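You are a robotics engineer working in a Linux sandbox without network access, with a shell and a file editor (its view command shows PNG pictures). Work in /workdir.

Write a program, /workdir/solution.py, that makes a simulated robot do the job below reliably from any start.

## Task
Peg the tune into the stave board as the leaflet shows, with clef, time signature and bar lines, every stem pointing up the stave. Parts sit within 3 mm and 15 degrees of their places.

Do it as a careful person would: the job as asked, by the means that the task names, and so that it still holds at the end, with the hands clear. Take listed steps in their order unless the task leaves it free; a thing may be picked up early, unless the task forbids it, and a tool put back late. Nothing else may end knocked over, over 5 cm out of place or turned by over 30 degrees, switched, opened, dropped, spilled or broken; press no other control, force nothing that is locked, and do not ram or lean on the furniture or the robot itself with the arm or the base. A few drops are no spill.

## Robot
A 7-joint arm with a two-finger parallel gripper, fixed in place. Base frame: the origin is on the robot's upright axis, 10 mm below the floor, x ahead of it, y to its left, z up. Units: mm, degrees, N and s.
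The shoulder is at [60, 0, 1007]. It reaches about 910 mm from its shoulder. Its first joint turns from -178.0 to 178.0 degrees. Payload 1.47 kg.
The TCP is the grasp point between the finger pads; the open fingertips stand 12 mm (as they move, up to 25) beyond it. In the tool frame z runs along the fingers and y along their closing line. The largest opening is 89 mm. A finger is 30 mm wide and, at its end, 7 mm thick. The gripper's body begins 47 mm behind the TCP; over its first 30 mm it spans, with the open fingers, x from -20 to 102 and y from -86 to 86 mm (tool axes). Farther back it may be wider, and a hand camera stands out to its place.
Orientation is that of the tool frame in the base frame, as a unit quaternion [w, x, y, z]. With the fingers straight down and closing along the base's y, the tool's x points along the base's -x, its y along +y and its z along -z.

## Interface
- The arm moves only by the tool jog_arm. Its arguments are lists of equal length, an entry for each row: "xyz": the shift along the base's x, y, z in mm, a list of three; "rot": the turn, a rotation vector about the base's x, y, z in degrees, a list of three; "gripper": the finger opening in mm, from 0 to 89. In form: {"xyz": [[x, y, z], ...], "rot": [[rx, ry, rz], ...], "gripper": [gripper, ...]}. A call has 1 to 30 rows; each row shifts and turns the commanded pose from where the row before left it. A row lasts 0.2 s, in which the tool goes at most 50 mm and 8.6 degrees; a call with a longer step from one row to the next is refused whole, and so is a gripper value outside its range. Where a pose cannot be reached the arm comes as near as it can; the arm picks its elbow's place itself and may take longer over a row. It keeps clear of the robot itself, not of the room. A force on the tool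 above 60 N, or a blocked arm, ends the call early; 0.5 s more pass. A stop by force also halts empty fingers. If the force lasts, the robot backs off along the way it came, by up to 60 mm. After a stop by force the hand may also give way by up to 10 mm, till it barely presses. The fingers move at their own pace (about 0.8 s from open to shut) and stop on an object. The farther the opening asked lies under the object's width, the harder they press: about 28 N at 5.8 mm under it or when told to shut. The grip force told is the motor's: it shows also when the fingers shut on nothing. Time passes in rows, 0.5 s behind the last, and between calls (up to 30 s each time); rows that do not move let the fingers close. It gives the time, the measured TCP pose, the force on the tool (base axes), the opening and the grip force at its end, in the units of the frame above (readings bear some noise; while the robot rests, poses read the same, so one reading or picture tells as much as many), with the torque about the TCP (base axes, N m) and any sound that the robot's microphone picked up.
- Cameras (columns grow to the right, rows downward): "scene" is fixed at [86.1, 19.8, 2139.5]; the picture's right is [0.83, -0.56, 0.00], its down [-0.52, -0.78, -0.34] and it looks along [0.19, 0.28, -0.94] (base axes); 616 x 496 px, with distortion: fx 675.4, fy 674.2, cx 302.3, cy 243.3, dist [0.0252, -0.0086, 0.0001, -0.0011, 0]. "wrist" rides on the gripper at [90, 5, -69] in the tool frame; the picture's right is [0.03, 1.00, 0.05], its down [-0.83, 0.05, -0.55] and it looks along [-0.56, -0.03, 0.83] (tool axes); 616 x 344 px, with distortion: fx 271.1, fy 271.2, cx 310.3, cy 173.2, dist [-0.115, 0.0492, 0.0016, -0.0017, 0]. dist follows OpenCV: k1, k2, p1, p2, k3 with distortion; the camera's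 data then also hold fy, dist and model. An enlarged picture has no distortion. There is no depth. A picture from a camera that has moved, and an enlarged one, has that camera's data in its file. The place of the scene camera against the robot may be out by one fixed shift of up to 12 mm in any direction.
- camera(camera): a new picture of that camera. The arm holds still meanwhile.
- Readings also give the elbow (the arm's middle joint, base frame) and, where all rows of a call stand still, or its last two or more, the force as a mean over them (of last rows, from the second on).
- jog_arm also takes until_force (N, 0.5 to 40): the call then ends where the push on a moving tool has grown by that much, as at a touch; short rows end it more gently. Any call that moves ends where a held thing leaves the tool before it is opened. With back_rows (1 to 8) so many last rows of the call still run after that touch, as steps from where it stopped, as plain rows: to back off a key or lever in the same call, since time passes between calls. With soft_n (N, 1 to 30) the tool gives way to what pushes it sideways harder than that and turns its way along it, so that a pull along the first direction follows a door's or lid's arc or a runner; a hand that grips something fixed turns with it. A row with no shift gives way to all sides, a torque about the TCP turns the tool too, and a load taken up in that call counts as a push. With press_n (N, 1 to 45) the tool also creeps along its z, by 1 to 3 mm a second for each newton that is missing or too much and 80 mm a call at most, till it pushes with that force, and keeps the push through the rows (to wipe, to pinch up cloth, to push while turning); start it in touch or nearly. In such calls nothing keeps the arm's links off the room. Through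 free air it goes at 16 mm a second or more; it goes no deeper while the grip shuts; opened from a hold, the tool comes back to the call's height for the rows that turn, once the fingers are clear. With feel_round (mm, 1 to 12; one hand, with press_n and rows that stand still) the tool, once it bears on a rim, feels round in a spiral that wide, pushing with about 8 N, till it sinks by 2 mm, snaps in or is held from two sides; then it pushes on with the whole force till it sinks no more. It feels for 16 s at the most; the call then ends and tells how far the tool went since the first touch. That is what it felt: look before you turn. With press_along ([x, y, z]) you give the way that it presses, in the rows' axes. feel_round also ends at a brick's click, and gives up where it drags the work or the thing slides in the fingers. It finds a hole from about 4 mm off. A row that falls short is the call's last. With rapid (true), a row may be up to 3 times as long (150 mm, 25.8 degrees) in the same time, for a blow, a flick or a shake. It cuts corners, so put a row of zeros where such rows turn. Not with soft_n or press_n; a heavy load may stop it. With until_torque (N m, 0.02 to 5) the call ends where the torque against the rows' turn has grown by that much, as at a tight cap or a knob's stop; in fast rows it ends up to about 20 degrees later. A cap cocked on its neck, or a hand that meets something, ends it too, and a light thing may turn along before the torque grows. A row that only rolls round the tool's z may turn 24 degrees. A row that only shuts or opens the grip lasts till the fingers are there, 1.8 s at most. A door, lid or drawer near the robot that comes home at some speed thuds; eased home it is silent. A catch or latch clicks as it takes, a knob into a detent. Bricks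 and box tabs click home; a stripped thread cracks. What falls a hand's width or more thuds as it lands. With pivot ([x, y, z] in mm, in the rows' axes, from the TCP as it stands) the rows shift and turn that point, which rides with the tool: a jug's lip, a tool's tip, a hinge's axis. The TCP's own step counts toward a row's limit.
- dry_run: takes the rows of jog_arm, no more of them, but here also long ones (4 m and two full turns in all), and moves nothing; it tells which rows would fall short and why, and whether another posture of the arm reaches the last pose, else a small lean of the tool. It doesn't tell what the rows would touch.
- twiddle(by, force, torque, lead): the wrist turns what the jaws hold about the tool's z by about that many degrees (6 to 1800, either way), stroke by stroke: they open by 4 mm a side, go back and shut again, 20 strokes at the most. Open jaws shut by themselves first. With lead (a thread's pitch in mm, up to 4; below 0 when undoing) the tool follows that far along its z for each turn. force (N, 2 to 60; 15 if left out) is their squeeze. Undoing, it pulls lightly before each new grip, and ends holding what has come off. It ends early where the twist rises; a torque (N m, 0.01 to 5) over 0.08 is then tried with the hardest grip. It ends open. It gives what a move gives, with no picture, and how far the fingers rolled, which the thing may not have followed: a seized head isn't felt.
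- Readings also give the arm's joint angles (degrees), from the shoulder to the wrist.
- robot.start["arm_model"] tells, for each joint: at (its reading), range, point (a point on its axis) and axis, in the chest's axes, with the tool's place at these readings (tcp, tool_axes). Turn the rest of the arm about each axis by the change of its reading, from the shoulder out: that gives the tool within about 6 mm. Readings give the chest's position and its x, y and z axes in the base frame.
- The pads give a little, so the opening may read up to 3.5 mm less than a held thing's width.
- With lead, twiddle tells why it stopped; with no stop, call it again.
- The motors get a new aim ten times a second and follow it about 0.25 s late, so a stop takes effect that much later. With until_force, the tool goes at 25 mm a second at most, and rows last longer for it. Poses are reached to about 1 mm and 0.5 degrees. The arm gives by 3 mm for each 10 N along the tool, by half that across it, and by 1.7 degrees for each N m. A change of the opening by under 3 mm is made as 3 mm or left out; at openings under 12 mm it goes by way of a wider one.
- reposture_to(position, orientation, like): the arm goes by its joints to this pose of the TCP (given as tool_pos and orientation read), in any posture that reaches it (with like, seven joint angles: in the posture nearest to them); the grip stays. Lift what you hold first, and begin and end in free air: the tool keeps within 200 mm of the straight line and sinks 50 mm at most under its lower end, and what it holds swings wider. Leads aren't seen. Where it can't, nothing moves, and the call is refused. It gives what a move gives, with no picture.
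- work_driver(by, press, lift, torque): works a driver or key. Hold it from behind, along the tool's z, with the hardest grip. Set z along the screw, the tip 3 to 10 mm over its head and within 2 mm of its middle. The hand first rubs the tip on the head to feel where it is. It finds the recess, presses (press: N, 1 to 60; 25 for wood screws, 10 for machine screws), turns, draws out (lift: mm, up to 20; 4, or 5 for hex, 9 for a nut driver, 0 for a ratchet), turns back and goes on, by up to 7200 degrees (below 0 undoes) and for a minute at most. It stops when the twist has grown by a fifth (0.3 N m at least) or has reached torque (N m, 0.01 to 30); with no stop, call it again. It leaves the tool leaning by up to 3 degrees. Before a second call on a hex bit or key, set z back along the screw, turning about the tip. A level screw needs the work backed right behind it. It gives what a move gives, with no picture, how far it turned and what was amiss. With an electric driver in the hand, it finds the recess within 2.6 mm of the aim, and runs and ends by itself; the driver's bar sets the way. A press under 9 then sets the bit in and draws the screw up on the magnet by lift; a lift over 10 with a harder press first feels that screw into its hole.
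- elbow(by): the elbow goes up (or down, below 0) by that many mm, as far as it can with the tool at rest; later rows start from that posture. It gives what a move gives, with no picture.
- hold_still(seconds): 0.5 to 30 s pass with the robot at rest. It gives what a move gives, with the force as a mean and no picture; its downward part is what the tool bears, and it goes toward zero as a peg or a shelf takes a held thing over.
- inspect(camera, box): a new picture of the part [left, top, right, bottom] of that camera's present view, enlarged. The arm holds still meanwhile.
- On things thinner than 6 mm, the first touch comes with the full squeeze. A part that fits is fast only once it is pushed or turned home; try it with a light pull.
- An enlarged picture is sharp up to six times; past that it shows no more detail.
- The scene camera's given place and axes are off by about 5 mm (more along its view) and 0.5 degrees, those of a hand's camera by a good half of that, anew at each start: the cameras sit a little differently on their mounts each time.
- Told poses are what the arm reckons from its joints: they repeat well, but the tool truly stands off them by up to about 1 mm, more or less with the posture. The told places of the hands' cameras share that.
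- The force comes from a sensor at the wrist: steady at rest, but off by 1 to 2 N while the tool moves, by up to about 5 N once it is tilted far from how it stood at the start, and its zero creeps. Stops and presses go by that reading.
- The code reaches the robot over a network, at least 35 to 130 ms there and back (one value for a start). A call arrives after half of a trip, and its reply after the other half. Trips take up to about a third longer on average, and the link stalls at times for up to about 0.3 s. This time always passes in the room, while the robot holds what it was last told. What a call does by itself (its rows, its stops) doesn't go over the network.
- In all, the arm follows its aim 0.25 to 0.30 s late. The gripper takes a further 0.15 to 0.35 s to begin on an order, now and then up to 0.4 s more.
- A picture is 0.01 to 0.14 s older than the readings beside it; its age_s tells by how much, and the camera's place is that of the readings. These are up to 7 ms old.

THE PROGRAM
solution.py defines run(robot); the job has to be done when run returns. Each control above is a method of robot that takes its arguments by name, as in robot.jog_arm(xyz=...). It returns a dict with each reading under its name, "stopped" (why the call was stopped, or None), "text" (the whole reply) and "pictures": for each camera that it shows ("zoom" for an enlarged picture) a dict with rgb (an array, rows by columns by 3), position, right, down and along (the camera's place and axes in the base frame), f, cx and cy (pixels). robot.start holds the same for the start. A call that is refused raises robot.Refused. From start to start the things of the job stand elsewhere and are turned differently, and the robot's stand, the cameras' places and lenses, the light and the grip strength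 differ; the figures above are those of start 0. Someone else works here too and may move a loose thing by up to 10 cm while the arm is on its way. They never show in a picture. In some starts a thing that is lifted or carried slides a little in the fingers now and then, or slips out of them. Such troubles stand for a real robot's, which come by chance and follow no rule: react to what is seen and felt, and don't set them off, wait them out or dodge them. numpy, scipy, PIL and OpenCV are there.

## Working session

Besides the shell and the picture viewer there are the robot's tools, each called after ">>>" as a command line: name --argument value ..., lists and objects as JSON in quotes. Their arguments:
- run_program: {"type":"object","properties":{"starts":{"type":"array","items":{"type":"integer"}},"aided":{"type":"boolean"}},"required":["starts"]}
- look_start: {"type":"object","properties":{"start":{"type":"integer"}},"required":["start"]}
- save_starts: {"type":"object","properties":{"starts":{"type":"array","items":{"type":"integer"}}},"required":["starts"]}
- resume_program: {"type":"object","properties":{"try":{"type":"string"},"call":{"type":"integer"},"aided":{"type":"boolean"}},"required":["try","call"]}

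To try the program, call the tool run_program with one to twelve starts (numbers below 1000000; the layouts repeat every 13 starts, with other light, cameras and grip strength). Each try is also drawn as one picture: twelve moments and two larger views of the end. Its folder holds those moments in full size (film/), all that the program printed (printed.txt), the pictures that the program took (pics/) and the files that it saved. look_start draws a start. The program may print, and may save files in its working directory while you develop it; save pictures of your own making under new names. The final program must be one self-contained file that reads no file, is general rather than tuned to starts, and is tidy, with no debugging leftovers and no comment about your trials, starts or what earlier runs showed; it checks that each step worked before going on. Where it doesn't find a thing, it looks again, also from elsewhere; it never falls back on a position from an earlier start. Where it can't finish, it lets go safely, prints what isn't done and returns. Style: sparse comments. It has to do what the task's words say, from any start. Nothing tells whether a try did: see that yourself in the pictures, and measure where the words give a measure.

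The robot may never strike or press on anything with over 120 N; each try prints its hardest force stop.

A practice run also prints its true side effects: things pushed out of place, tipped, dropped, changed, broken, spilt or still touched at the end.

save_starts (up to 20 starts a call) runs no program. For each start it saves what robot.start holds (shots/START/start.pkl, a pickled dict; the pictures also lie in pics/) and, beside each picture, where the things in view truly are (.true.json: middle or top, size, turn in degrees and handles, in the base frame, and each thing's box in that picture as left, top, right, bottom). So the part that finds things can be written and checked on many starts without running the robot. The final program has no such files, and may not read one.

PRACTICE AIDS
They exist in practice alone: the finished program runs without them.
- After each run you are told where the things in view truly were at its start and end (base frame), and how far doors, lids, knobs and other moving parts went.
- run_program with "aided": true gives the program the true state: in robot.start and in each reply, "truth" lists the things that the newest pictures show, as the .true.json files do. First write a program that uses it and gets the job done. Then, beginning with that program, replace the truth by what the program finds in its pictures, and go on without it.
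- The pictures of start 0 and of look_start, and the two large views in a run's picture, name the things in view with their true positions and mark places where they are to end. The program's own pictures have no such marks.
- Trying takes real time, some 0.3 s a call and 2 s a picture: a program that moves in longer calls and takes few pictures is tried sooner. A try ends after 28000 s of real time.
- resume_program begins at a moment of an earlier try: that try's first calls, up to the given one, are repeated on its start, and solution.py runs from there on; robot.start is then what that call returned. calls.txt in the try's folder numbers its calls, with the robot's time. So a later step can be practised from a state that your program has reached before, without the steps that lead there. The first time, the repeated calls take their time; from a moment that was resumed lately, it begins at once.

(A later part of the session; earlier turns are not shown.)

```bash
cd /workdir && cat src/d_arm.py src/e_bench.py
```

```text
# ---------------------------------------------------------------- the arm

WIDE = 89.
FINGER_HALF = 15.3
STILL = [0, 0, 0], [0, 0, 0]


def fingertip(opening):
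    """How far the fingertips stand beyond the TCP; they swing on 55 mm links."""
    return np.sqrt(55 ** 2 - (opening / 2 - 9) ** 2) - 30


def hand_boxes(opening, shut=None):
    """Boxes round the hand in the tool frame; the fingers' boxes take in their way from `opening` to `shut`."""
    shut = opening if shut is None else shut
    inner, outer, tip = shut / 2, opening / 2, fingertip(np.clip(18, shut, opening))
    side = [((-FINGER_HALF, inner, tip - 50), (FINGER_HALF, outer + 7, tip)),
            ((-FINGER_HALF, inner, tip - 52), (FINGER_HALF, outer + 13, tip - 17)),
            ((-FINGER_HALF, inner + 2, tip - 64), (FINGER_HALF, outer + 26, tip - 46)),
            ((-20, inner / 2, -90), (20, outer + 42, tip - 58))]
    boxes = [box for low, high in side
             for box in ((low, high), ((low[0], -high[1], low[2]), (high[0], -low[1], high[2])))]
    return np.array(boxes + [((-39, -56, -150), (39, 56, -66)), ((78, -11, -100), (116, 21, -60)),
                             ((39, -4, -150), (108, 14, -88)), ((-48, -62, -205), (48, 62, -150))], float)


def hand_body(opening, shut=None):
    """The hand's boxes by centres and half edges; two slanting ones at the end stand for the fingers' taper."""
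    taper = np.array([(0, opening / 2 + 13, fingertip(opening) - 23), FINGER_HALF * X, 3.5 * Y, (0, -9.5, 23)])
    return np.concatenate([spans(hand_boxes(opening, shut)), [taper, taper * (1, -1, 1)]])


def box_corners(boxes):
    return np.array([corner for box in boxes for corner in itertools.product(*zip(*box))])


def hand_distance(one, other):
    marks = np.array([25 * Z, 25 * Z + 30 * X, -75 * Z])
    return norm(apply(one, marks) - apply(other, marks)).max(-1)


def tool_turn(yaw, lean):
    """The downward tool with its camera towards `yaw`, then turned by the level rotation vector `lean`."""
    return rot(lean) @ rot(np.multiply.outer(yaw, Z)) @ DOWN


def yaw_and_lean(turn):
    lean = unit(np.cross(-Z, turn[..., 2])) * angle_between(-Z, turn[..., 2])[..., None]
    return heading((rot(-lean) @ turn)[..., 0]), lean


class Kinematics:
    def __init__(self, start):
        model, chest = start['arm_model'], np.array(start['chest position'])
        self.zero = np.array(model['at'])
        self.points = np.array(model['point']) + chest
        self.axes = unit(np.array(model['axis']))
        self.tool = frame(np.array(model['tool_axes']).T, model['tcp'] + chest)
        self.low, self.high = (np.array(model['range']) + (8, -8)).T
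        self.low[1:4], self.high[2] = (-35, -45, 40), 45

    def forward(self, joints):
        chain, points, axes = frame(at=np.zeros((len(joints), 3))), [], []
        for point, axis, angle in zip(self.points, self.axes, (joints - self.zero).T):
            points.append(apply(chain, point[None])[:, 0])
            axes.append(chain[:, :3, :3] @ axis)
            turn = rot(np.outer(angle, axis))
            chain = chain @ frame(turn, point - turn @ point)
        return chain @ self.tool, np.stack(points, 1), np.stack(axes, 1)

    def deviation(self, joints, offsets):
        """What takes the reckoned hand to the true one, if the joints' readings are short by these offsets."""
        return self.forward(joints + offsets)[0] @ inverse(self.forward(joints)[0])

    def bearing(self, poses):
        return heading(poses[..., :3, 3] - 245 * poses[..., :3, 2] - self.points[0])

    def solve(self, poses):
        """Elbow-up joint angles for poses in the base frame, the joints' places, and which poses are reached."""
        joints = np.tile([0., 25, 0, 95, 0, 65, 0], (len(poses), 1))
        joints[:, 0] = self.bearing(poses)
        joints[:, 6] = wrap(joints[:, 0] - yaw_and_lean(poses[:, :3, :3])[0])
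        ease = np.array([1, 1, 0.25, 1, 1, 1, 1])
        for _ in range(22):
            tool, points, axes = self.forward(joints)
            error = np.hstack([(poses[:, :3, 3] - tool[:, :3, 3]) / 300,
                               np.radians(rotvec(poses[:, :3, :3] @ tool[:, :3, :3].transpose(0, 2, 1)))])
            effect = np.concatenate([np.cross(axes, tool[:, None, :3, 3] - points) / 300, axes], 2) * ease[:, None]
            step = effect @ np.linalg.solve(effect.transpose(0, 2, 1) @ effect + 0.002 * np.eye(6), error[..., None])
            step = np.degrees(step[..., 0]) * ease
            step *= np.minimum(1, 20 / (np.abs(step).max(1, keepdims=True) + 1e-9))
            joints = np.clip(joints + step, self.low, self.high)
        reached = (norm(error) < 0.004) & (norm((points[:, 5] - points[:, 0])[:, :2]) > 150)
        return joints, points, reached & (np.abs(joints[:, 4]) < 110)


class Arm:
    """The robot's controls, in the working frame `world`."""

    def __init__(self, robot):
        self.robot, self.state = robot, robot.start
        self.world, self.mount, self.offsets = np.eye(4), np.eye(4), np.zeros(7)
        self.opening = WIDE
        self.kinematics = Kinematics(robot.start)
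        self.lens = View(robot.start['pictures']['wrist'], self.pose)
        self.lag = np.zeros(3)

    @property
    def joints(self):
        return np.array(self.state['joint angles'])

    @property
    def origin(self):
        """The working frame as the arm reckons it in its present posture."""
        return inverse(self.kinematics.deviation(self.joints[None], self.offsets)[0]) @ self.world

    @property
    def pose(self):
        w, x, y, z = self.state['orientation']
        return inverse(self.origin) @ frame(Rotation.from_quat([x, y, z, w]).as_matrix(), self.state['tool_pos'])

    @property
    def gap(self):
        return self.state['finger_gap']

    @property
    def force(self):
        return np.array(self.state['contact_force']) @ self.world[:3, :3]

    def miss(self, goal):
        return hand_distance(self.pose, goal)

    def reach(self, poses):
        """The strain of each pose (infinite where it is out of reach) and the joints' places."""
        joints, points, reached = self.kinematics.solve(self.world @ poses)
        strain = np.maximum([(-22 - joints[:, 1]) / 12, (60 - joints[:, 3]) / 25, (np.abs(joints[:, 4]) - 60) / 40,
                             (25 - joints[:, 5]) / 25, (np.abs(joints[:, 6]) - 115) / 40], 0).sum(0)
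        return np.where(reached, strain, np.inf), apply(inverse(self.world), points)

    def path(self, start, goal, step=45.):
        """Poses from start to goal, turning the way that keeps the last joint off its stops."""
        ends = self.world @ np.array([start, goal])
        yaws, leans = yaw_and_lean(ends[:, :3, :3])
        bearings = self.kinematics.bearing(ends)
        swing = wrap(yaws[1] - yaws[0])
        if abs(swing) > 5 or abs(bearings[1] - bearings[0]) > 5:
            swing = np.diff(bearings + wrap(yaws - bearings))[0]
        turning = np.hypot(1.1 * swing, 1.1 * norm(leans[1] - leans[0]))
        share = np.linspace(0, 1, int(max(norm(goal[:3, 3] - start[:3, 3]) / step, turning / 8)) + 2)[1:]
        turns = tool_turn(yaws[0] + share * swing, leans[0] + np.outer(share, leans[1] - leans[0]))
        return inverse(self.world) @ frame(turns, ends[0, :3, 3] + np.outer(share, ends[1, :3, 3] - ends[0, :3, 3]))

    def follow(self, poses, rest=0, **options):
        """Runs through the poses; tells whether it got through them without a stop.

        Rows add to the commanded pose, which lies `lag` from the measured one.
        """
        poses = np.concatenate([[shifted(self.origin @ self.pose, self.lag)], self.origin @ poses])
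        rows = []
        for before, after in zip(poses, poses[1:]):
            shift, turn = after[:3, 3] - before[:3, 3], rotvec(after[:3, :3] @ before[:3, :3].T)
            count = int(max(norm(shift) / 49, norm(turn) / 8.4)) + 1
            rows += [((shift / count).round(4).tolist(), (turn / count).round(4).tolist())] * count
        done = self.jog(rows + [STILL] * rest, **options)
        miss = poses[-1, :3, 3] - self.state['tool_pos']
        self.lag = 0.5 * miss * (done and norm(miss) < 4)
        return done

    def jog(self, rows, **options):
        for first in range(0, len(rows), 30):
            shifts, turns = zip(*rows[first:first + 30])
            self.state = self.robot.jog_arm(xyz=list(shifts), rot=list(turns),
                                            gripper=[float(self.opening)] * len(shifts), **options)
            if self.state['stopped']:
                return False
        return True

    def move(self, goal, step=45., rest=0, **options):
        return self.follow(self.path(self.pose, goal, step), rest, **options)

    def settle(self, goal, tolerance=0.7):
        for _ in range(3):
            close = norm(apply(self.pose, 25 * Z) - apply(goal, 25 * Z)) < tolerance
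            if close or not self.move(goal, 3, rest=1, until_force=4):
                break

    def grip(self, opening):
        self.opening = float(np.clip(opening, 0, WIDE))
        self.jog([STILL] * 3)

    def press(self, force, **options):
        """Presses straight down; tells how far the tool sank."""
        before = self.pose[2, 3]
        self.jog([STILL] * 6, press_n=force, press_along=[0, 0, -1], **options)
        self.lag = np.zeros(3)
        return before - self.pose[2, 3]

    def lift_elbow(self):
        wanted = self.kinematics.solve(self.world @ self.pose[None])[1][0, 3]
        now = self.kinematics.forward(self.joints[None])[1][0, 3]
        if wanted[2] - now[2] > 25:
            with contextlib.suppress(self.robot.Refused):
                self.state = self.robot.elbow(by=float(wanted[2] - now[2]))

    def swing(self, goals):
        """Goes by the joints to the first of these poses that there is a way to, ending with the elbow up."""
        poses = self.world @ goals
        for pose, joints in zip(poses, self.kinematics.solve(poses)[0]):
            x, y, z, w = Rotation.from_matrix(pose[:3, :3]).as_quat()
            with contextlib.suppress(self.robot.Refused):
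                self.state = self.robot.reposture_to(position=pose[:3, 3].tolist(), orientation=[w, x, y, z],
                                                     like=joints.tolist())
                self.lag = np.zeros(3)
                return

    def picture(self, camera='wrist', around=None):
        """A picture, enlarged round the given points, with the fingers masked out."""
        if around is None:
            picture = self.robot.camera(camera=camera)['pictures'][camera]
        else:
            pixels = self.lens.project(apply(inverse(self.pose), around))
            size = self.lens.size
            half = size / 2 * np.clip((np.ptp(pixels, axis=0) / size).max(), 1 / 6, 0.95)
            middle = np.clip((pixels.min(0) + pixels.max(0)) / 2, half, size - half)
            box = np.round([*(middle - half), *(middle + half)]).astype(int).tolist()
            picture = self.robot.inspect(camera=camera, box=box)['pictures']['zoom']
        if camera != 'wrist':
            return View(picture, self.world)
        fingers = [apply(self.pose, box_corners([box + [[-0.8], [0.8]]])) for box in hand_boxes(self.gap)[:8]]
        return View(picture, self.origin, self.mount).without(fingers)


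# ---------------------------------------------------------------- moving and looking

CRUISE, HEADROOM, LANE = 52., 12., -100.


def patch(centre, radii):
    return centre + np.insert(oval(radii, count=12), 2, 0, 1)


class Bench:
    """What is known of the table, and moving and looking safely above it."""

    def __init__(self, robot):
        self.arm = Arm(robot)
        self.home, self.scale, self.board = self.arm.pose, 1., np.eye(4)
        self.cargo = self.loose = NO_BOXES

    @property
    def furniture(self):
        return Furniture(self.scale, self.board)

    @property
    def obstacles(self):
        return np.concatenate([self.furniture.boxes, self.loose])

    def room(self, poses, joints):
        """How far hand and forearm stay from the leaflet, which leans back behind the tray, and from the table."""
        hand = apply(poses, box_corners(hand_boxes(WIDE)[8:]))
        wrist = np.stack([joints[:, 5], joints[:, 6] - 97 * poses[:, :3, 2], (joints[:, 3] + joints[:, 5]) / 2], 1)

        def from_leaflet(points):
            return (np.array([0, 100 * self.scale, TABLE_TOP]) - points) @ direction(90, 180 - LEAFLET_SLOPE)

        return np.minimum.reduce([from_leaflet(hand).min(1), from_leaflet(wrist).min(1) - 70,
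                                  wrist[..., 2].min(1) - 80])

    def strain(self, poses):
        strain, joints = self.arm.reach(poses)
        return np.where(self.room(poses, joints) > 5, strain, np.inf)

    def raised(self, poses, level=0):
        """The poses, lifted till the hand and what it holds pass over all parts."""
        skyline = max(vertical_range(self.obstacles)[1], HEAD_HEIGHT)
        level = max(level, skyline + HEADROOM, 0 if len(self.cargo) else CRUISE)
        lowest = vertical_range(placed(poses, np.concatenate([hand_body(WIDE, 0), self.cargo])))[0]
        return shifted(poses, np.multiply.outer(np.maximum(level - lowest, 0), Z))

    def check_hold(self):
        arm = self.arm
        if len(self.cargo) and (arm.gap < arm.opening + 1.2 or arm.state['finger_force'] < 3):
            raise Trouble('the part has left the fingers')

    def inward(self, pose):
        """A low way from a pose to the lane behind the rack: a part is not carried high near the table's edge."""
        if not len(self.cargo):
            return pose[None]
        distance = LANE * self.scale - apply(pose, self.cargo[0, 0])[1]
        way, lifts = shifted(pose, np.outer(np.arange(0, max(distance, 1), 12), Y)), np.arange(0, 70, 2)
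        bodies = placed(way, np.concatenate([hand_body(self.arm.gap), self.cargo]))
        blocked = clearance(bodies, np.tile(np.outer(lifts, Z), (len(way), 1, 1)), self.obstacles, 6) < 5
        needed = np.maximum.accumulate(ndimage.maximum_filter1d((blocked * (lifts + 2)).max(1), 3))
        way = shifted(way, np.outer(needed, Z))
        reached = np.isfinite(np.cumsum(self.strain(way) + self.strain(self.raised(way))))
        return np.concatenate([[pose], way[reached & (distance > 12)]])

    def crossing(self, start, end):
        """A way between raised poses, clear of the leaflet and the robot."""
        across = self.raised(self.arm.path(start, end))
        bow, options = np.sin(np.linspace(0, np.pi, len(across) + 1)[1:]), []
        for depth in (0, -60, 60, -120, 120, -180):
            route = shifted(across, np.outer(bow, depth * Y))
            strain, joints = self.arm.reach(route)
            options.append((100 * (self.room(route, joints) < 0).sum() + np.isinf(strain[:-1]).sum(), route))
            if options[-1][0] == 0:
                break
        return min(options, key=lambda option: option[0])[1]

    def travel(self, goal):
        """Goes up, across and down to a pose."""
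        arm = self.arm
        leaving, arriving = self.inward(arm.pose), self.inward(goal)[::-1]
        start, end = self.raised(leaving[-1]), self.raised(arriving[0])
        arm.follow(np.concatenate([leaving[1:], arm.path(leaving[-1], start, 25), [start], self.crossing(start, end)]),
                   rest=1)
        self.check_hold()
        if arm.miss(end) > 6 or abs(arm.joints[2]) > 110 and not len(self.cargo):
            high = self.raised(arm.pose, 130)
            free = shifted(high, (LANE - high[1, 3]) * Y)
            arm.follow(np.array([high, free]))
            arm.swing(np.array([free, shifted(free, 100 * Z), frame(tool_turn(90, 0 * X), (0, LANE, 200))]))
            arm.follow(self.crossing(arm.pose, self.raised(goal, 130)))
            arm.move(end, rest=1)
        arm.lift_elbow()
        if arm.miss(end) < 6 and hand_distance(end, goal) > 0.5:
            arm.follow(np.concatenate([arm.path(arm.pose, arriving[0], 10), arriving[1:]]), until_force=8)
        self.check_hold()
        if arm.miss(goal) > 6:
            raise Trouble('the arm did not get to its goal')

    def look(self, points, offset, yaw=None):
        """A picture of the points, from about this offset from their middle or as near to it as the arm gets."""
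        arm = self.arm
        target = (points.min(0) + points.max(0)) / 2
        inward = unit((apply(inverse(arm.world), arm.kinematics.points[0]) - target) * (1, 1, 0))
        detours = np.array([(0, 0), (0, 40), (60, 0), (-50, 0), (-60, 70), (-110, 0), (130, 30), (220, 40),
                            (330, 40)]) @ (inward, Z)
        yaws = yaw_and_lean(arm.pose[:3, :3])[0] + np.arange(0, 360, 30) if yaw is None else yaw + np.arange(-30, 31, 15)
        detours, yaws = np.repeat(detours, len(yaws), 0), np.tile(yaws, len(detours))
        sight = unit(arm.lens.rays(arm.lens.size * (0.5, 0.31)))
        upright = rot(unit(np.cross(sight, Z)) * angle_between(sight, Z))
        offsets = offset + detours
        turns = tool_turn(yaws, unit(np.cross(Z, offsets)) * angle_between(Z, offsets)[:, None]) @ upright
        poses = self.raised(frame(turns, target + offsets - turns @ arm.lens.eye))
        costs = self.strain(poses) + norm(detours) / 35
        if yaw is None:
            costs += norm(rotvec(turns @ arm.pose[:3, :3].T)) / 120 + angle_between(turns[:, :, 2], -Z) / 150
        else:
            costs += np.abs(yaws - yaw) / 10
        if not np.isfinite(costs.min()):
            raise Trouble('there is no viewpoint within reach')
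        arm.opening = WIDE
        self.travel(poses[costs.argmin()])
        return arm.picture(around=points)

    def find_tray(self):
        """Places the working frame roughly, from a picture of each camera."""
        arm = self.arm
        arm.world = np.eye(4)
        scene = arm.picture('scene')
        heights = np.arange(580, 830, 60.)
        rough, quality = match_tray(scene, scene.eye[2] - heights)
        if quality < 0.35:
            raise Trouble('the tray is not in the picture')
        arm.world = rough
        above = frame(tool_turn(90, 30 * X), (0, -110, 350))
        arm.follow(np.concatenate([arm.path(arm.pose, self.raised(arm.pose, 300)),
                                   arm.path(self.raised(arm.pose, 300), above)]), rest=1)
        arm.world = np.eye(4)
        wrist = arm.picture()
        near, quality = match_tray(wrist, (wrist.eye[2] - rough[2, 3]) * np.array([0.8, 0.87, 0.94, 1.02, 1.1]))
        if quality < 0.5:
            raise Trouble('the hand camera does not see the tray')
        # A tray of nominal size seems as far from each camera as the true one, divided by the kit's scale.
        self.scale = (scene.eye[2] - wrist.eye[2]) / (scene.eye[2] - rough[2, 3] - wrist.eye[2] + near[2, 3])
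        arm.world = frame(near[:3, :3], wrist.eye + self.scale * (near[:3, 3] - wrist.eye))

    def calibrate(self):
        """Measures the board and the arm's own errors from the board's holes, seen with many hand turns."""
        arm = self.arm
        sightings, error = [], np.inf
        for x, yaw, side, zenith, distance in ((0, 90, 180, 8, 400), (-150, 90, 0, 35, 240), (-150, 20, 180, 28, 230),
                                               (-20, -10, 0, 33, 210), (0, 50, 90, 28, 220), (150, 10, 180, 24, 230),
                                               (150, 90, 0, 22, 200), (150, 160, 180, 28, 230), (20, 190, 0, 33, 210),
                                               (-150, 170, 180, 24, 230), (0, 130, -90, 28, 220), (0, 90, 180, 34, 250)):
            view = self.look(patch((x, -20, 0), distance * (0.27 if sightings else 0.35)),
                             distance * direction(yaw + side, zenith), yaw)
            dots, pixels = find_dots(view, DOTS * self.scale, self.scale, 25 if len(sightings) < 2 else 12)
            if len(dots) < 14:
                continue
            sightings.append((arm.joints, view, dots, pixels))
            if len(sightings) >= 2:
                arm.world, self.scale, arm.mount, arm.offsets, error = adjust_board(sightings, arm.kinematics,
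                                                                                    arm.world, self.scale)
            else:
                offset = (view.on_level(pixels, 0) - DOTS[dots] * self.scale).mean(0)
                arm.world = arm.world @ frame(at=offset)
        if len(sightings) < 7 or error > 0.3:
            raise Trouble("the board's holes were not found")

    def find_board(self):
        """Sets the working frame. The arm first clears the scene camera's view, in another way at each attempt."""
        arm = self.arm
        for swing in (0, 25, -25):
            arm.world = self.board = np.eye(4)
            aside = frame(rot(swing * Z)) @ self.home
            if arm.miss(aside) > 10:
                arm.move(shifted(arm.pose, max(aside[2, 3] - arm.pose[2, 3], 0) * Z))
                arm.move(aside, rest=1)
            with contextlib.suppress(Trouble):
                self.find_tray()
                return self.calibrate()
        raise Trouble('the stave board was not found')

    def slide_of(self, holes, xs, radius, least):
        """How the thing with these holes has slid, from pictures over the xs; None if they do not show it."""
        known, seen, (_, y, z) = [], [], holes.mean(0)
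        for x in xs:
            view = self.look(patch((x, y, z), radius), 290 * Z - 0.1 * x * X, 90)
            dots, pixels = find_dots(view, holes, self.scale, 20)
            if len(dots) < least:
                return None
            known.append(holes[dots])
            seen.append(view.on_level(pixels, z))
        known, seen = np.concatenate(known), np.concatenate(seen)
        turn = rot(np.angle(np.vdot(*[(dots - dots.mean(0)) @ (1, 1j, 0) for dots in (known, seen)]), True) * Z)
        slide = frame(turn, seen.mean(0) - turn @ known.mean(0))
        return slide if np.median(norm(apply(slide, known) - seen)) < 0.7 else None

    def follow_board(self):
        """Finds the board and the tray, which both slide easily; tells how board and table moved against the tray."""
        world, board, rack = self.arm.world, self.board, RACK_HOLES * self.scale
        slide = self.slide_of(self.furniture.dots, (130, 0, -130), 75, 10)
        if slide is None:
            self.find_board()
        else:
            self.board = slide @ board
        if slide is None or norm(apply(slide, DOTS) - DOTS).max() > 1:
            slide = self.slide_of(rack, (-180, 180), 85, 2)
            if slide is not None and norm(apply(slide, rack) - rack).max() > 1:
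                self.arm.world, self.board = self.arm.world @ slide, inverse(slide) @ self.board
        return self.board @ inverse(board), inverse(self.arm.world) @ world
```

```bash
cd /workdir && cat src/f_stock.py src/g_plan.py
```

```text
# ---------------------------------------------------------------- keeping track of the parts

CONVINCING = {'quarter': 0.56, 'half': 0.6, 'whole': 0.62, 'clef': 0.6, 'time': 0.64, 'bar': 0.52}


class Part:
    """A part where it was last seen, with the count of its moves and the tool's poses in those that failed."""

    def __init__(self, shape, pose):
        self.shape, self.pose, self.moves, self.snags = shape, pose, 0, []
        self.remeasured = False

    @property
    def boxes(self):
        return placed(self.pose, self.shape.boxes)

    @property
    def middle(self):
        return apply(self.pose, self.shape.middle)

    @property
    def hulls(self):
        return [apply(self.pose, solid.vertices + np.sign(solid.vertices - solid.vertices.mean(0)))
                for solid in self.shape.solids]

    @property
    def leans(self):
        """Whether it is a note that balances on its peg and its stem."""
        return self.shape.kind in NOTES and 0.7 < self.pose[2, 2] < 0.99

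    @property
    def overturned(self):
        return self.pose[2, 2] < -0.65

    def gap_to(self, others):
        return clearance(self.boxes[None], np.zeros((1, 1, 3)), all_boxes(others), 30)[0, 0]


def all_boxes(parts):
    return np.concatenate([part.boxes for part in parts] + [NO_BOXES])


class Stock:
    """The parts that have been found, and the search for the others."""

    def __init__(self, bench, kinds):
        self.bench, self.wanted, self.parts, self.earlier = bench, Counter(kinds), [], {}
        self.shapes = {kind: Shape(kind, bench.scale) for kind in CONVINCING}

    @property
    def missing(self):
        return self.wanted - Counter(part.shape.kind for part in self.parts)

    def others(self, part):
        return [other for other in self.parts if other is not part]

    def unexplained(self, view):
        return view.without([hull for part in self.parts for hull in part.hulls])

    def circle(self, near, first=90):
        """Close views of a place from three sides."""
        views = []
        for azimuth in first + np.array([0, 120, 240, 60, 180]):
            if len(views) < 3:
                with contextlib.suppress(Trouble):
                    views.append(self.bench.look(patch(near, 62), 230 * direction(azimuth, 27)))
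        return views

    def recognise(self, views, near, kinds, spread, unusual):
        """The part that explains the views best, and by how much its fit is better than needed."""
        pictures, fits = [Edges(self.unexplained(view)) for view in views], {}
        for kind in kinds if len(views) > 1 else ():
            shape = self.shapes[kind]
            evidence, share, pose = fit_part(shape, pictures, near, spread if kind in NOTES else 1.5 * spread + 18,
                                             self.bench.furniture, unusual)
            if kind in NOTES and (ring_contrast(shape, pose, pictures) > 0.4) != (kind in RINGED):
                continue
            if evidence > 3:
                fits[kind] = share - CONVINCING[kind], Part(shape, pose)
        if 'half' in fits and 'whole' in fits and norm(fits['half'][1].middle - fits['whole'][1].middle) < 8:
            half = fits['half'][1]
            stem = agreement(half.shape, half.pose, pictures, self.bench.furniture, half.shape.owner == 1)[0]
            del fits['whole' if stem > 0.4 else 'half']
        return max(fits.values(), key=lambda fit: fit[0], default=(-1, None))

    def examine(self, near, kinds, spread=14, unusual=False):
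        """Looks at a place, and again from elsewhere if in doubt; notes and returns the part that lies there."""
        views = self.circle(near)
        margin, part = self.recognise(views, near, kinds, spread, False)
        if margin < 0.05 and (unusual or margin > -0.1):
            margin, part = max((margin, part), self.recognise(views, near, kinds, spread, True), key=lambda f: f[0])
        if margin > -0.1 and (margin < 0.05 or norm(part.middle - near) > 22):
            near, views = part.middle, self.circle(part.middle, 30)
            margin, part = max((self.recognise(views, near, kinds, 10, odd) for odd in (False, True)),
                               key=lambda fit: fit[0])
        if margin < 0:
            return None
        twins = [other for other in self.parts if norm(other.middle - part.middle) < 10]
        if twins:
            self.parts = [other for other in self.parts if other not in twins]
            return self.examine(part.middle, {*kinds, *(twin.shape.kind for twin in twins)}, 14, True)
        self.parts.append(part)
        return part

    def relocate(self, part):
        """Measures a part anew, and forgets it if it is no longer near its place."""
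        self.parts.remove(part)
        near = np.minimum(part.middle, (np.inf, np.inf, self.bench.furniture.floor(part.middle) + 8))
        found = self.examine(near, NOTES if part.shape.kind in NOTES else [part.shape.kind], 24, True)
        if found and found.shape is part.shape:
            found.moves, found.snags, found.remeasured = part.moves, part.snags, True

    def follow_board(self):
        furniture = self.bench.furniture
        board_change, table_change = self.bench.follow_board()
        for part in self.parts:
            floor = furniture.floor(part.middle) / self.bench.scale
            if not TABLE_TOP + 1 < floor < -1:
                part.pose = (board_change if floor > MAT_TOP else table_change) @ part.pose

    def review(self):
        """Measures all parts once more, neighbours together."""
        self.follow_board()
        furniture = self.bench.furniture
        unchecked = sorted(self.parts, key=lambda part: part.middle[0])
        while unchecked:
            group = [part for part in unchecked if norm(part.middle - unchecked[0].middle) < 72]
            unchecked = [part for part in unchecked if part not in group]
            centre = np.mean([apply(part.pose, part.shape.points).mean(0) for part in group], 0)
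            pictures = [Edges(view) for view in self.circle(centre)]
            for part in group if pictures else ():
                part.pose = refine_pose(part.shape, part.pose, pictures, furniture)
                share = agreement(part.shape, part.pose, pictures, furniture)[0]
                if part in self.parts and share < max(CONVINCING[part.shape.kind], 0.62):
                    self.relocate(part)

    def survey(self, thorough):
        """Views of the whole table, by the places that they show."""
        views = {}
        columns = (-540, -370, -190, 0, 190, 370, 540) if thorough else (-450, -290, -100, 100, 290, 450)
        for row, y in enumerate((60, -90, -230) if thorough else (5, -185)):
            for x in columns[::(-1) ** row]:
                with contextlib.suppress(Trouble):
                    views[x, y] = self.bench.look(patch((x, y, -20), (215, 115)), 340 * Z - 0.15 * x * X, 90)
        return views

    def visit(self, pairs, least, spread):
        """Examines the places where the views show something that is not accounted for."""
        places, scores = find_blobs([(self.unexplained(view), earlier) for view, earlier in pairs], self.bench.scale)
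        for place in places[scores > least][:12 + 2 * sum(self.missing.values())]:
            spot = spans([[place - (1, 1, 12), place + (1, 1, 12)]])
            if self.missing and clearance(spot[None], np.zeros((1, 1, 3)), all_boxes(self.parts), 3) > 2:
                self.examine(place, NOTES + tuple(set(self.missing) & set(BLOCKS)), spread, spread > 14)

    def search(self, thorough=False):
        """Looks for missing parts where the table has changed, at the blocks' seats and wherever something lies."""
        if not self.missing:
            return
        views = self.survey(thorough)
        self.visit([(view, self.earlier[key]) for key, view in views.items() if key in self.earlier], 0.2, 24)
        for seat in self.bench.furniture.seats:
            vacant = all(norm(part.middle - seat) > 20 for part in self.parts)
            if vacant and set(self.missing) & set(BLOCKS) and (thorough or seat[2] < 0):
                self.examine(seat + 4 * Z, BLOCKS, 14, thorough)
        for least, spread in ((0.4, 14), (0.2 if thorough else 0.3, 24)):
            self.visit([(view, None) for view in views.values()], least, spread)
        if not self.missing and not thorough:
            self.earlier = {key: self.unexplained(view) for key, view in views.items()}


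# ---------------------------------------------------------------- choosing grasps

BACK = 30.
RESTING_TILTS = {'clef': (36, 90, 105), 'time': (90, 105), 'bar': (90, 125)}


def opening_for(width):
    return np.clip(width + 7, 12.5, WIDE)


def slant_cost(tilt):
    return 0.015 * tilt + np.maximum(tilt - 52, 0) ** 2 / 120


class Grips:
    """All ways to hold a shape: turns of the tool, each with many places of the TCP and their merits."""

    def __init__(self, shape):
        size, body, flank = shape.size, frame(at=shape.middle), frame(rot(90 * Y), shape.middle)
        if shape.kind in NOTES:
            axis = shifted(flank, -shape.peg_length / 2 * Z)
            families = [self.family(body, size, 10, shape.limbs, 0),
                        self.family(axis, np.array([size[2] + shape.peg_length, 8, 8]), 180, shape.limbs[:-1], 1.5)]
        else:
            families = [self.family(body, size, 90 if size[1] < WIDE - 4 else 180, shape.limbs, 0),
                        self.family(flank, size[::-1], 180, shape.limbs, 0)]
            families += [self.family(shifted(body, end * (size[1] / 2 - 8) * Y), size - (size[1] - 16) * Y, 180,
                                     shape.limbs, 4) for end in (-1, 1)]
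        for index in range(-len(shape.pegs), 0):
            peg, rest = shape.boxes[index], np.delete(shape.boxes, index, 0)
            families.append(self.family(frame(at=peg[0]), 2 * peg[1:].sum(0), 30, rest, 3))
        if shape.kind in STEMMED:
            stem = shape.limbs[0]
            families += [self.family(frame(rot(roll * Y), stem[0] + 5 * Y), 2 * stem[1:].sum(0) - 10 * Y, 180,
                                     shape.body, 2) for roll in (0, 90)]
        if shape.kind in NOTES:
            skews = [direction(azimuth, zenith) for zenith in (20, 40, 65) for azimuth in range(0, 360, 45)]
        else:
            skews = [closing for angle in (-40, -20, 20, 40) for closing in (direction(angle), direction(90, angle))]
        families += [self.skewed(shape, closing) for closing in skews]
        self.turns, self.places, self.widths, self.hands, self.merits = map(np.concatenate, zip(*families))

    def skewed(self, shape, closing):
        """Last resorts for a part at the edge of reach: grasps across its corners, which hold it or turn it."""
        stemmed = shape.kind in STEMMED
        points = shape.points[(shape.owner != 1) | (not stemmed)] - shape.middle
        along = points[norm(np.cross(points, closing)) < 22] @ closing
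        side = unit(np.cross(Y, closing))
        handle = frame(np.column_stack([closing, side, np.cross(closing, side)]),
                       shape.middle + closing * (along.min() + along.max()) / 2)
        return self.family(handle, np.array([np.ptp(along), 10, 10]), 180, shape.limbs[:stemmed], 10)

    @staticmethod
    def family(handle, size, step, obstacles, handicap):
        """Grasps that close across a handle's z, every `step` degrees round it; with small steps it is round."""
        rounded = step < 90
        angles = list(itertools.product(range(90, 450, step), range(0, 360, 5)))
        turns = Rotation.from_euler('ZY', angles, degrees=True).as_matrix() @ DOWN
        closing = turns[:, :, 1]
        sideways = np.cross(Z, closing)
        if rounded:
            stretch = rot(HEAD_SLANT * Z) * size / 2
            contact = unit(closing @ stretch) @ stretch.T
            widths, skew = 2 * (contact * closing).sum(1), angle_between(contact, closing)
            across = np.outer((contact * sideways).sum(1), (-1, 1))
        else:
            widths, skew = np.abs(closing) @ size, np.zeros(len(turns))
            across = np.outer(np.abs(sideways) @ size, np.linspace(-0.48, 0.48, 25))
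        lateral, depth, _ = grid(np.arange(-15, 15.1, 1.5), np.arange(-3.75, 8.3, 0.75), 0).reshape(-1, 3).T
        places = (lateral[:, None] * turns[:, None, :, 0]
                  + (depth - fingertip(widths)[:, None])[..., None] * turns[:, None, :, 2])
        heights = np.outer(np.linspace(-0.46, 0.46, 12) * size[2], Z)
        holds, bites = np.zeros((2,) + places.shape[:2])
        for index, turn in enumerate(turns):
            spots = (np.outer(across[index], sideways[index])[:, None] + heights) @ turn
            inside = np.minimum(depth - spots[..., 2:], FINGER_HALF - np.abs(spots[..., :1] - lateral))
            covered = np.clip(inside / 1.2, 0, 1)
            holds[index] = (covered.min(0).mean(0) * size[2] if rounded else
                            0.7 * np.sqrt(covered.mean((0, 1)) * np.ptp(across[index]) * size[2]))
            bites[index] = inside.max((0, 1))
        turns, places = handle[:3, :3] @ turns, apply(handle, places)
        hands = np.array([hand_body(opening_for(width), width) for width in widths])
        # The pads may lie along the stem, so the part itself is tested against fingers that stand a little off.
        slack = placed(frame(turns), np.array([hand_body(opening_for(width), width + 4) for width in widths]))
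        gaps = clearance(slack, places, obstacles, 2)
        merits = (np.minimum(holds, 8.5) + 0.15 * holds - 0.1 * skew[:, None] - 0.04 * np.abs(lateral)
                  - 1.5 * (2 - gaps) - 2.5 * np.maximum(3.2 - bites, 0) * (not rounded) - handicap)
        merits[(holds < 3.5) | (gaps < 0.8)] = -np.inf
        keep = np.isfinite(merits.max(1))
        return turns[keep], np.float32(places[keep]), widths[keep], hands[keep], np.float32(merits[keep])


class Transfer:
    """A part's way to a target pose: the tool's pose on the part, and how far above the target it is let go."""

    def __init__(self, merit=-np.inf, grip=None, width=0., target=None, short=0., seated=False):
        self.merit, self.grip, self.width = merit, grip, width
        self.target, self.short, self.seated = target, short, seated

    @property
    def into_board(self):
        return self.seated and self.target[2, 3] > -1


class Planner:
    """Rates the grasps of one part where it lies, and finds the best of them for given targets."""

    def __init__(self, bench, part, grips, others, daring=0.):
        self.bench, self.part, self.grips, self.daring = bench, part, grips, daring
        self.loose = all_boxes(others)
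        turns = part.pose[:3, :3] @ grips.turns
        level = np.abs(turns[:, 2, 1]) < (0.5 if part.shape.kind in NOTES else 0.88)
        index = np.flatnonzero(level & (angle_between(turns[..., 2], -Z) < 67) & (grips.merits.max(1) > -3 * daring))
        merits = grips.merits[index] - self.crowding(part.pose, index, grips.places[index], True)
        merits -= 3 * (clearance(part.boxes[None], np.outer(range(6, 50, 4), Z)[None], self.loose, 0).min() < -1)
        keep = np.isfinite(merits.max(1))
        self.index, self.merits = index[keep], merits[keep]
        if keep.any():
            tools = part.pose @ frame(grips.turns[self.index], grips.places[self.index, self.merits.argmax(1)])
            self.merits -= self.effort(tools)[:, None]

    def crowding(self, poses, index, places, picking):
        """The cost of how near the hand comes to the furniture and the other parts."""
        hands = placed(poses @ frame(self.grips.turns[index]), self.grips.hands[index])
        shifts = places @ np.swapaxes(poses[..., :3, :3], -1, -2)
        fixed = self.bench.furniture.boxes
        hard = clearance(hands[:, :-2], shifts, fixed, 2)
        soft = np.minimum(clearance(hands, shifts, self.loose, 4), 2 * clearance(hands[:, -2:], shifts, fixed, 2))
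        cost = 1.5 * (2 - hard) + 0.6 * (4 - soft)
        return np.where((hard > 0.8) & (soft > 1 - self.daring * picking), cost, np.inf)

    def effort(self, tools):
        both = np.concatenate([tools, self.bench.raised(tools @ frame(at=-BACK * Z))])
        cost = self.bench.strain(both).reshape(2, -1).max(0) + slant_cost(angle_between(tools[:, :3, 2], -Z))
        return cost + 1.5 * sum(hand_distance(tools, snag) < 18 for snag in self.part.snags)

    def best(self, targets, costs, seated):
        """The best transfer to one of these poses, which differ only in place and heading."""
        grips, shape = self.grips, self.part.shape
        if not len(targets) or not len(self.index):
            return Transfer()
        up = targets[0, 2, :3]
        boxes = placed(frame(grips.turns[self.index]), grips.hands[self.index][:, :8]) @ up
        lowest = (boxes[..., 0] - np.abs(boxes[..., 1:]).sum(2)).min(1)[:, None] + grips.places[self.index] @ up
        shorts = np.maximum(1.2 + (0 if seated else (shape.vertices @ up).min()) - lowest, 0)
        merits = self.merits - 0.06 * shorts ** 2 - 0.1 * shorts
        merits[shorts > (shape.peg_length - 2 if seated else 5)] = -np.inf
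        tilts = angle_between(grips.turns[self.index, :, 2], -up)
        ranks = np.where(tilts < 67, merits.max(1) - slant_cost(tilts), -np.inf)
        rows = np.argsort(-ranks)[:min(np.isfinite(ranks).sum(), 6000 // len(targets), 400)]
        if not len(rows):
            return Transfer()
        columns = np.argsort(-merits[rows], 1)[:, :max(200 // len(targets), 3)]
        which = np.repeat(np.arange(len(targets)), len(rows))
        rows, columns = np.tile(rows, len(targets))[:, None], np.tile(columns, (len(targets), 1))
        index, shorts = self.index[rows[:, 0]], shorts[rows, columns]
        places = grips.places[index[:, None], columns]
        merits = merits[rows, columns] - np.reshape(costs, (-1, 1))[which]
        merits -= self.crowding(targets[which], index, places + shorts[..., None] * up, False)
        each, column = np.arange(len(merits)), merits.argmax(1)
        merits, shorts, holds = merits[each, column], shorts[each, column], frame(grips.turns[index],
                                                                                  places[each, column])
        hopes = merits - slant_cost(tilts[rows[:, 0]])
        result = Transfer()
        for batch in np.array_split(np.argsort(-hopes), len(hopes) // 200 + 1):
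            if not hopes[batch[0]] > result.merit + 0.2:
                break
            tools = shifted(targets[which[batch]] @ holds[batch], np.outer(shorts[batch], Z))
            totals = merits[batch] - self.effort(tools)
            if totals.max() > result.merit:
                k = batch[totals.argmax()]
                result = Transfer(totals.max(), holds[k], grips.widths[index[k]], targets[which[k]], shorts[k], seated)
        return result

    def roomy(self, targets, next_turns, opening, count):
        """The targets that leave most room round the part and for the hand that is to take it next, with costs."""
        shape, still = self.part.shape, np.zeros((len(targets), 1, 3))
        middles = apply(targets, shape.middle[None])[:, 0]
        tools = frame(next_turns, middles - fingertip(opening) * next_turns[:, :, 2])
        room = clearance(placed(targets, shape.boxes), still, self.loose, 25)[:, 0]
        reach = clearance(placed(tools, hand_body(opening)), still, self.loose, 12)[:, 0]
        costs = (25 - room) / 15 + (12 - reach) / 4 + norm(middles - self.part.middle) / 500
        costs += np.minimum(self.bench.strain(tools), 5)
        order = np.argsort(costs)
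        order = order[room[order] > 5][:count]
        return targets[order], costs[order] - costs[order].min(initial=5)

    def to_spare_seat(self):
        """Stands the part up in the rack or in a holder."""
        shape, scale = self.part.shape, self.bench.scale
        if shape.kind in NOTES:
            seats, yaws = RACK_HOLES, range(0, 360, 20)
        else:
            seats, yaws = HOLDERS, (0, 180)
        targets = np.array([frame(rot(yaw * Z), seat * scale) for seat in seats for yaw in yaws])
        next_turns = np.tile(tool_turn(90, 10 * X), (len(targets), 1, 1))
        targets, costs = self.roomy(targets, next_turns, shape.size[0] + 12, 108)
        return self.best(targets, costs + (1 - targets[:, 0, 0]) * (shape.kind in GLYPHS), True)

    def lying(self, up, spots, cost=0):
        """The best way to lay the part on the rack with this side up and its top face at one of these spots."""
        shape = self.part.shape
        side = unit(np.cross(up, Z) + 1e-6 * Y)
        turn = np.array([np.cross(side, up), side, up])
        vertices = shape.vertices @ turn.T
        foot = (vertices[:, 0].max(), (vertices[:, 1].min() + vertices[:, 1].max()) / 2, vertices[:, 2].min())
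        places = np.array([frame(rot(yaw * Z), np.array([x, y, RACK_TOP]) * shape.scale) for x, y, yaw in spots])
        facing = places[:, :3, 0]
        next_turns = tool_turn(heading(-facing), 55 * np.cross(Z, facing))
        opening = 34 if shape.kind in NOTES else WIDE
        targets, costs = self.roomy(places @ frame(turn, -np.array(foot)), next_turns, opening, 20)
        return self.best(targets, costs + cost, False)

    def on_side(self, zeniths, spots):
        """The best way to lay a note on its side, where it should roll as little as may be."""
        if self.part.shape.kind in STEMMED:
            costs = {180: 0, 145: 1.4, 110: 2.8, -17: 6.5}
        else:
            costs = {110: 0, 290: 0, 70: 1.6, 150: 1.6, 250: 1.6, 330: 1.6}
        return max((self.lying(direction(azimuth, zenith), spots, cost) for azimuth, cost in costs.items()
                    for zenith in zeniths), key=lambda transfer: transfer.merit)

    def to_rack_top(self):
        """Ways to lay the part on the rack, at whose edges a slanting hand can reach well round it."""
        kind, up = self.part.shape.kind, self.part.pose[2, :3]
        across = [(x, -170, yaw) for x in range(-279, 280, 62) for yaw in (0, 180)]
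        if kind in BLOCKS:
            for tilt, azimuth in itertools.product(RESTING_TILTS[kind], (0, 180)):
                yield self.lying(direction(azimuth, tilt), across)
        elif self.part.overturned:
            yield self.on_side((95, 112), across)
        else:
            side = 1 if self.part.middle[0] > 0 else -1
            yield from (self.on_side([90], [(355 * end, -170, 90 - 90 * end)]) for end in (side, -side))
            yield self.on_side([90], [(x, -210, -90) for x in range(-295, 296, 59)])
        yield self.lying(up, [(x, -170, yaw) for x in range(-217, 218, 62) for yaw in range(0, 360, 45)], 4)
```

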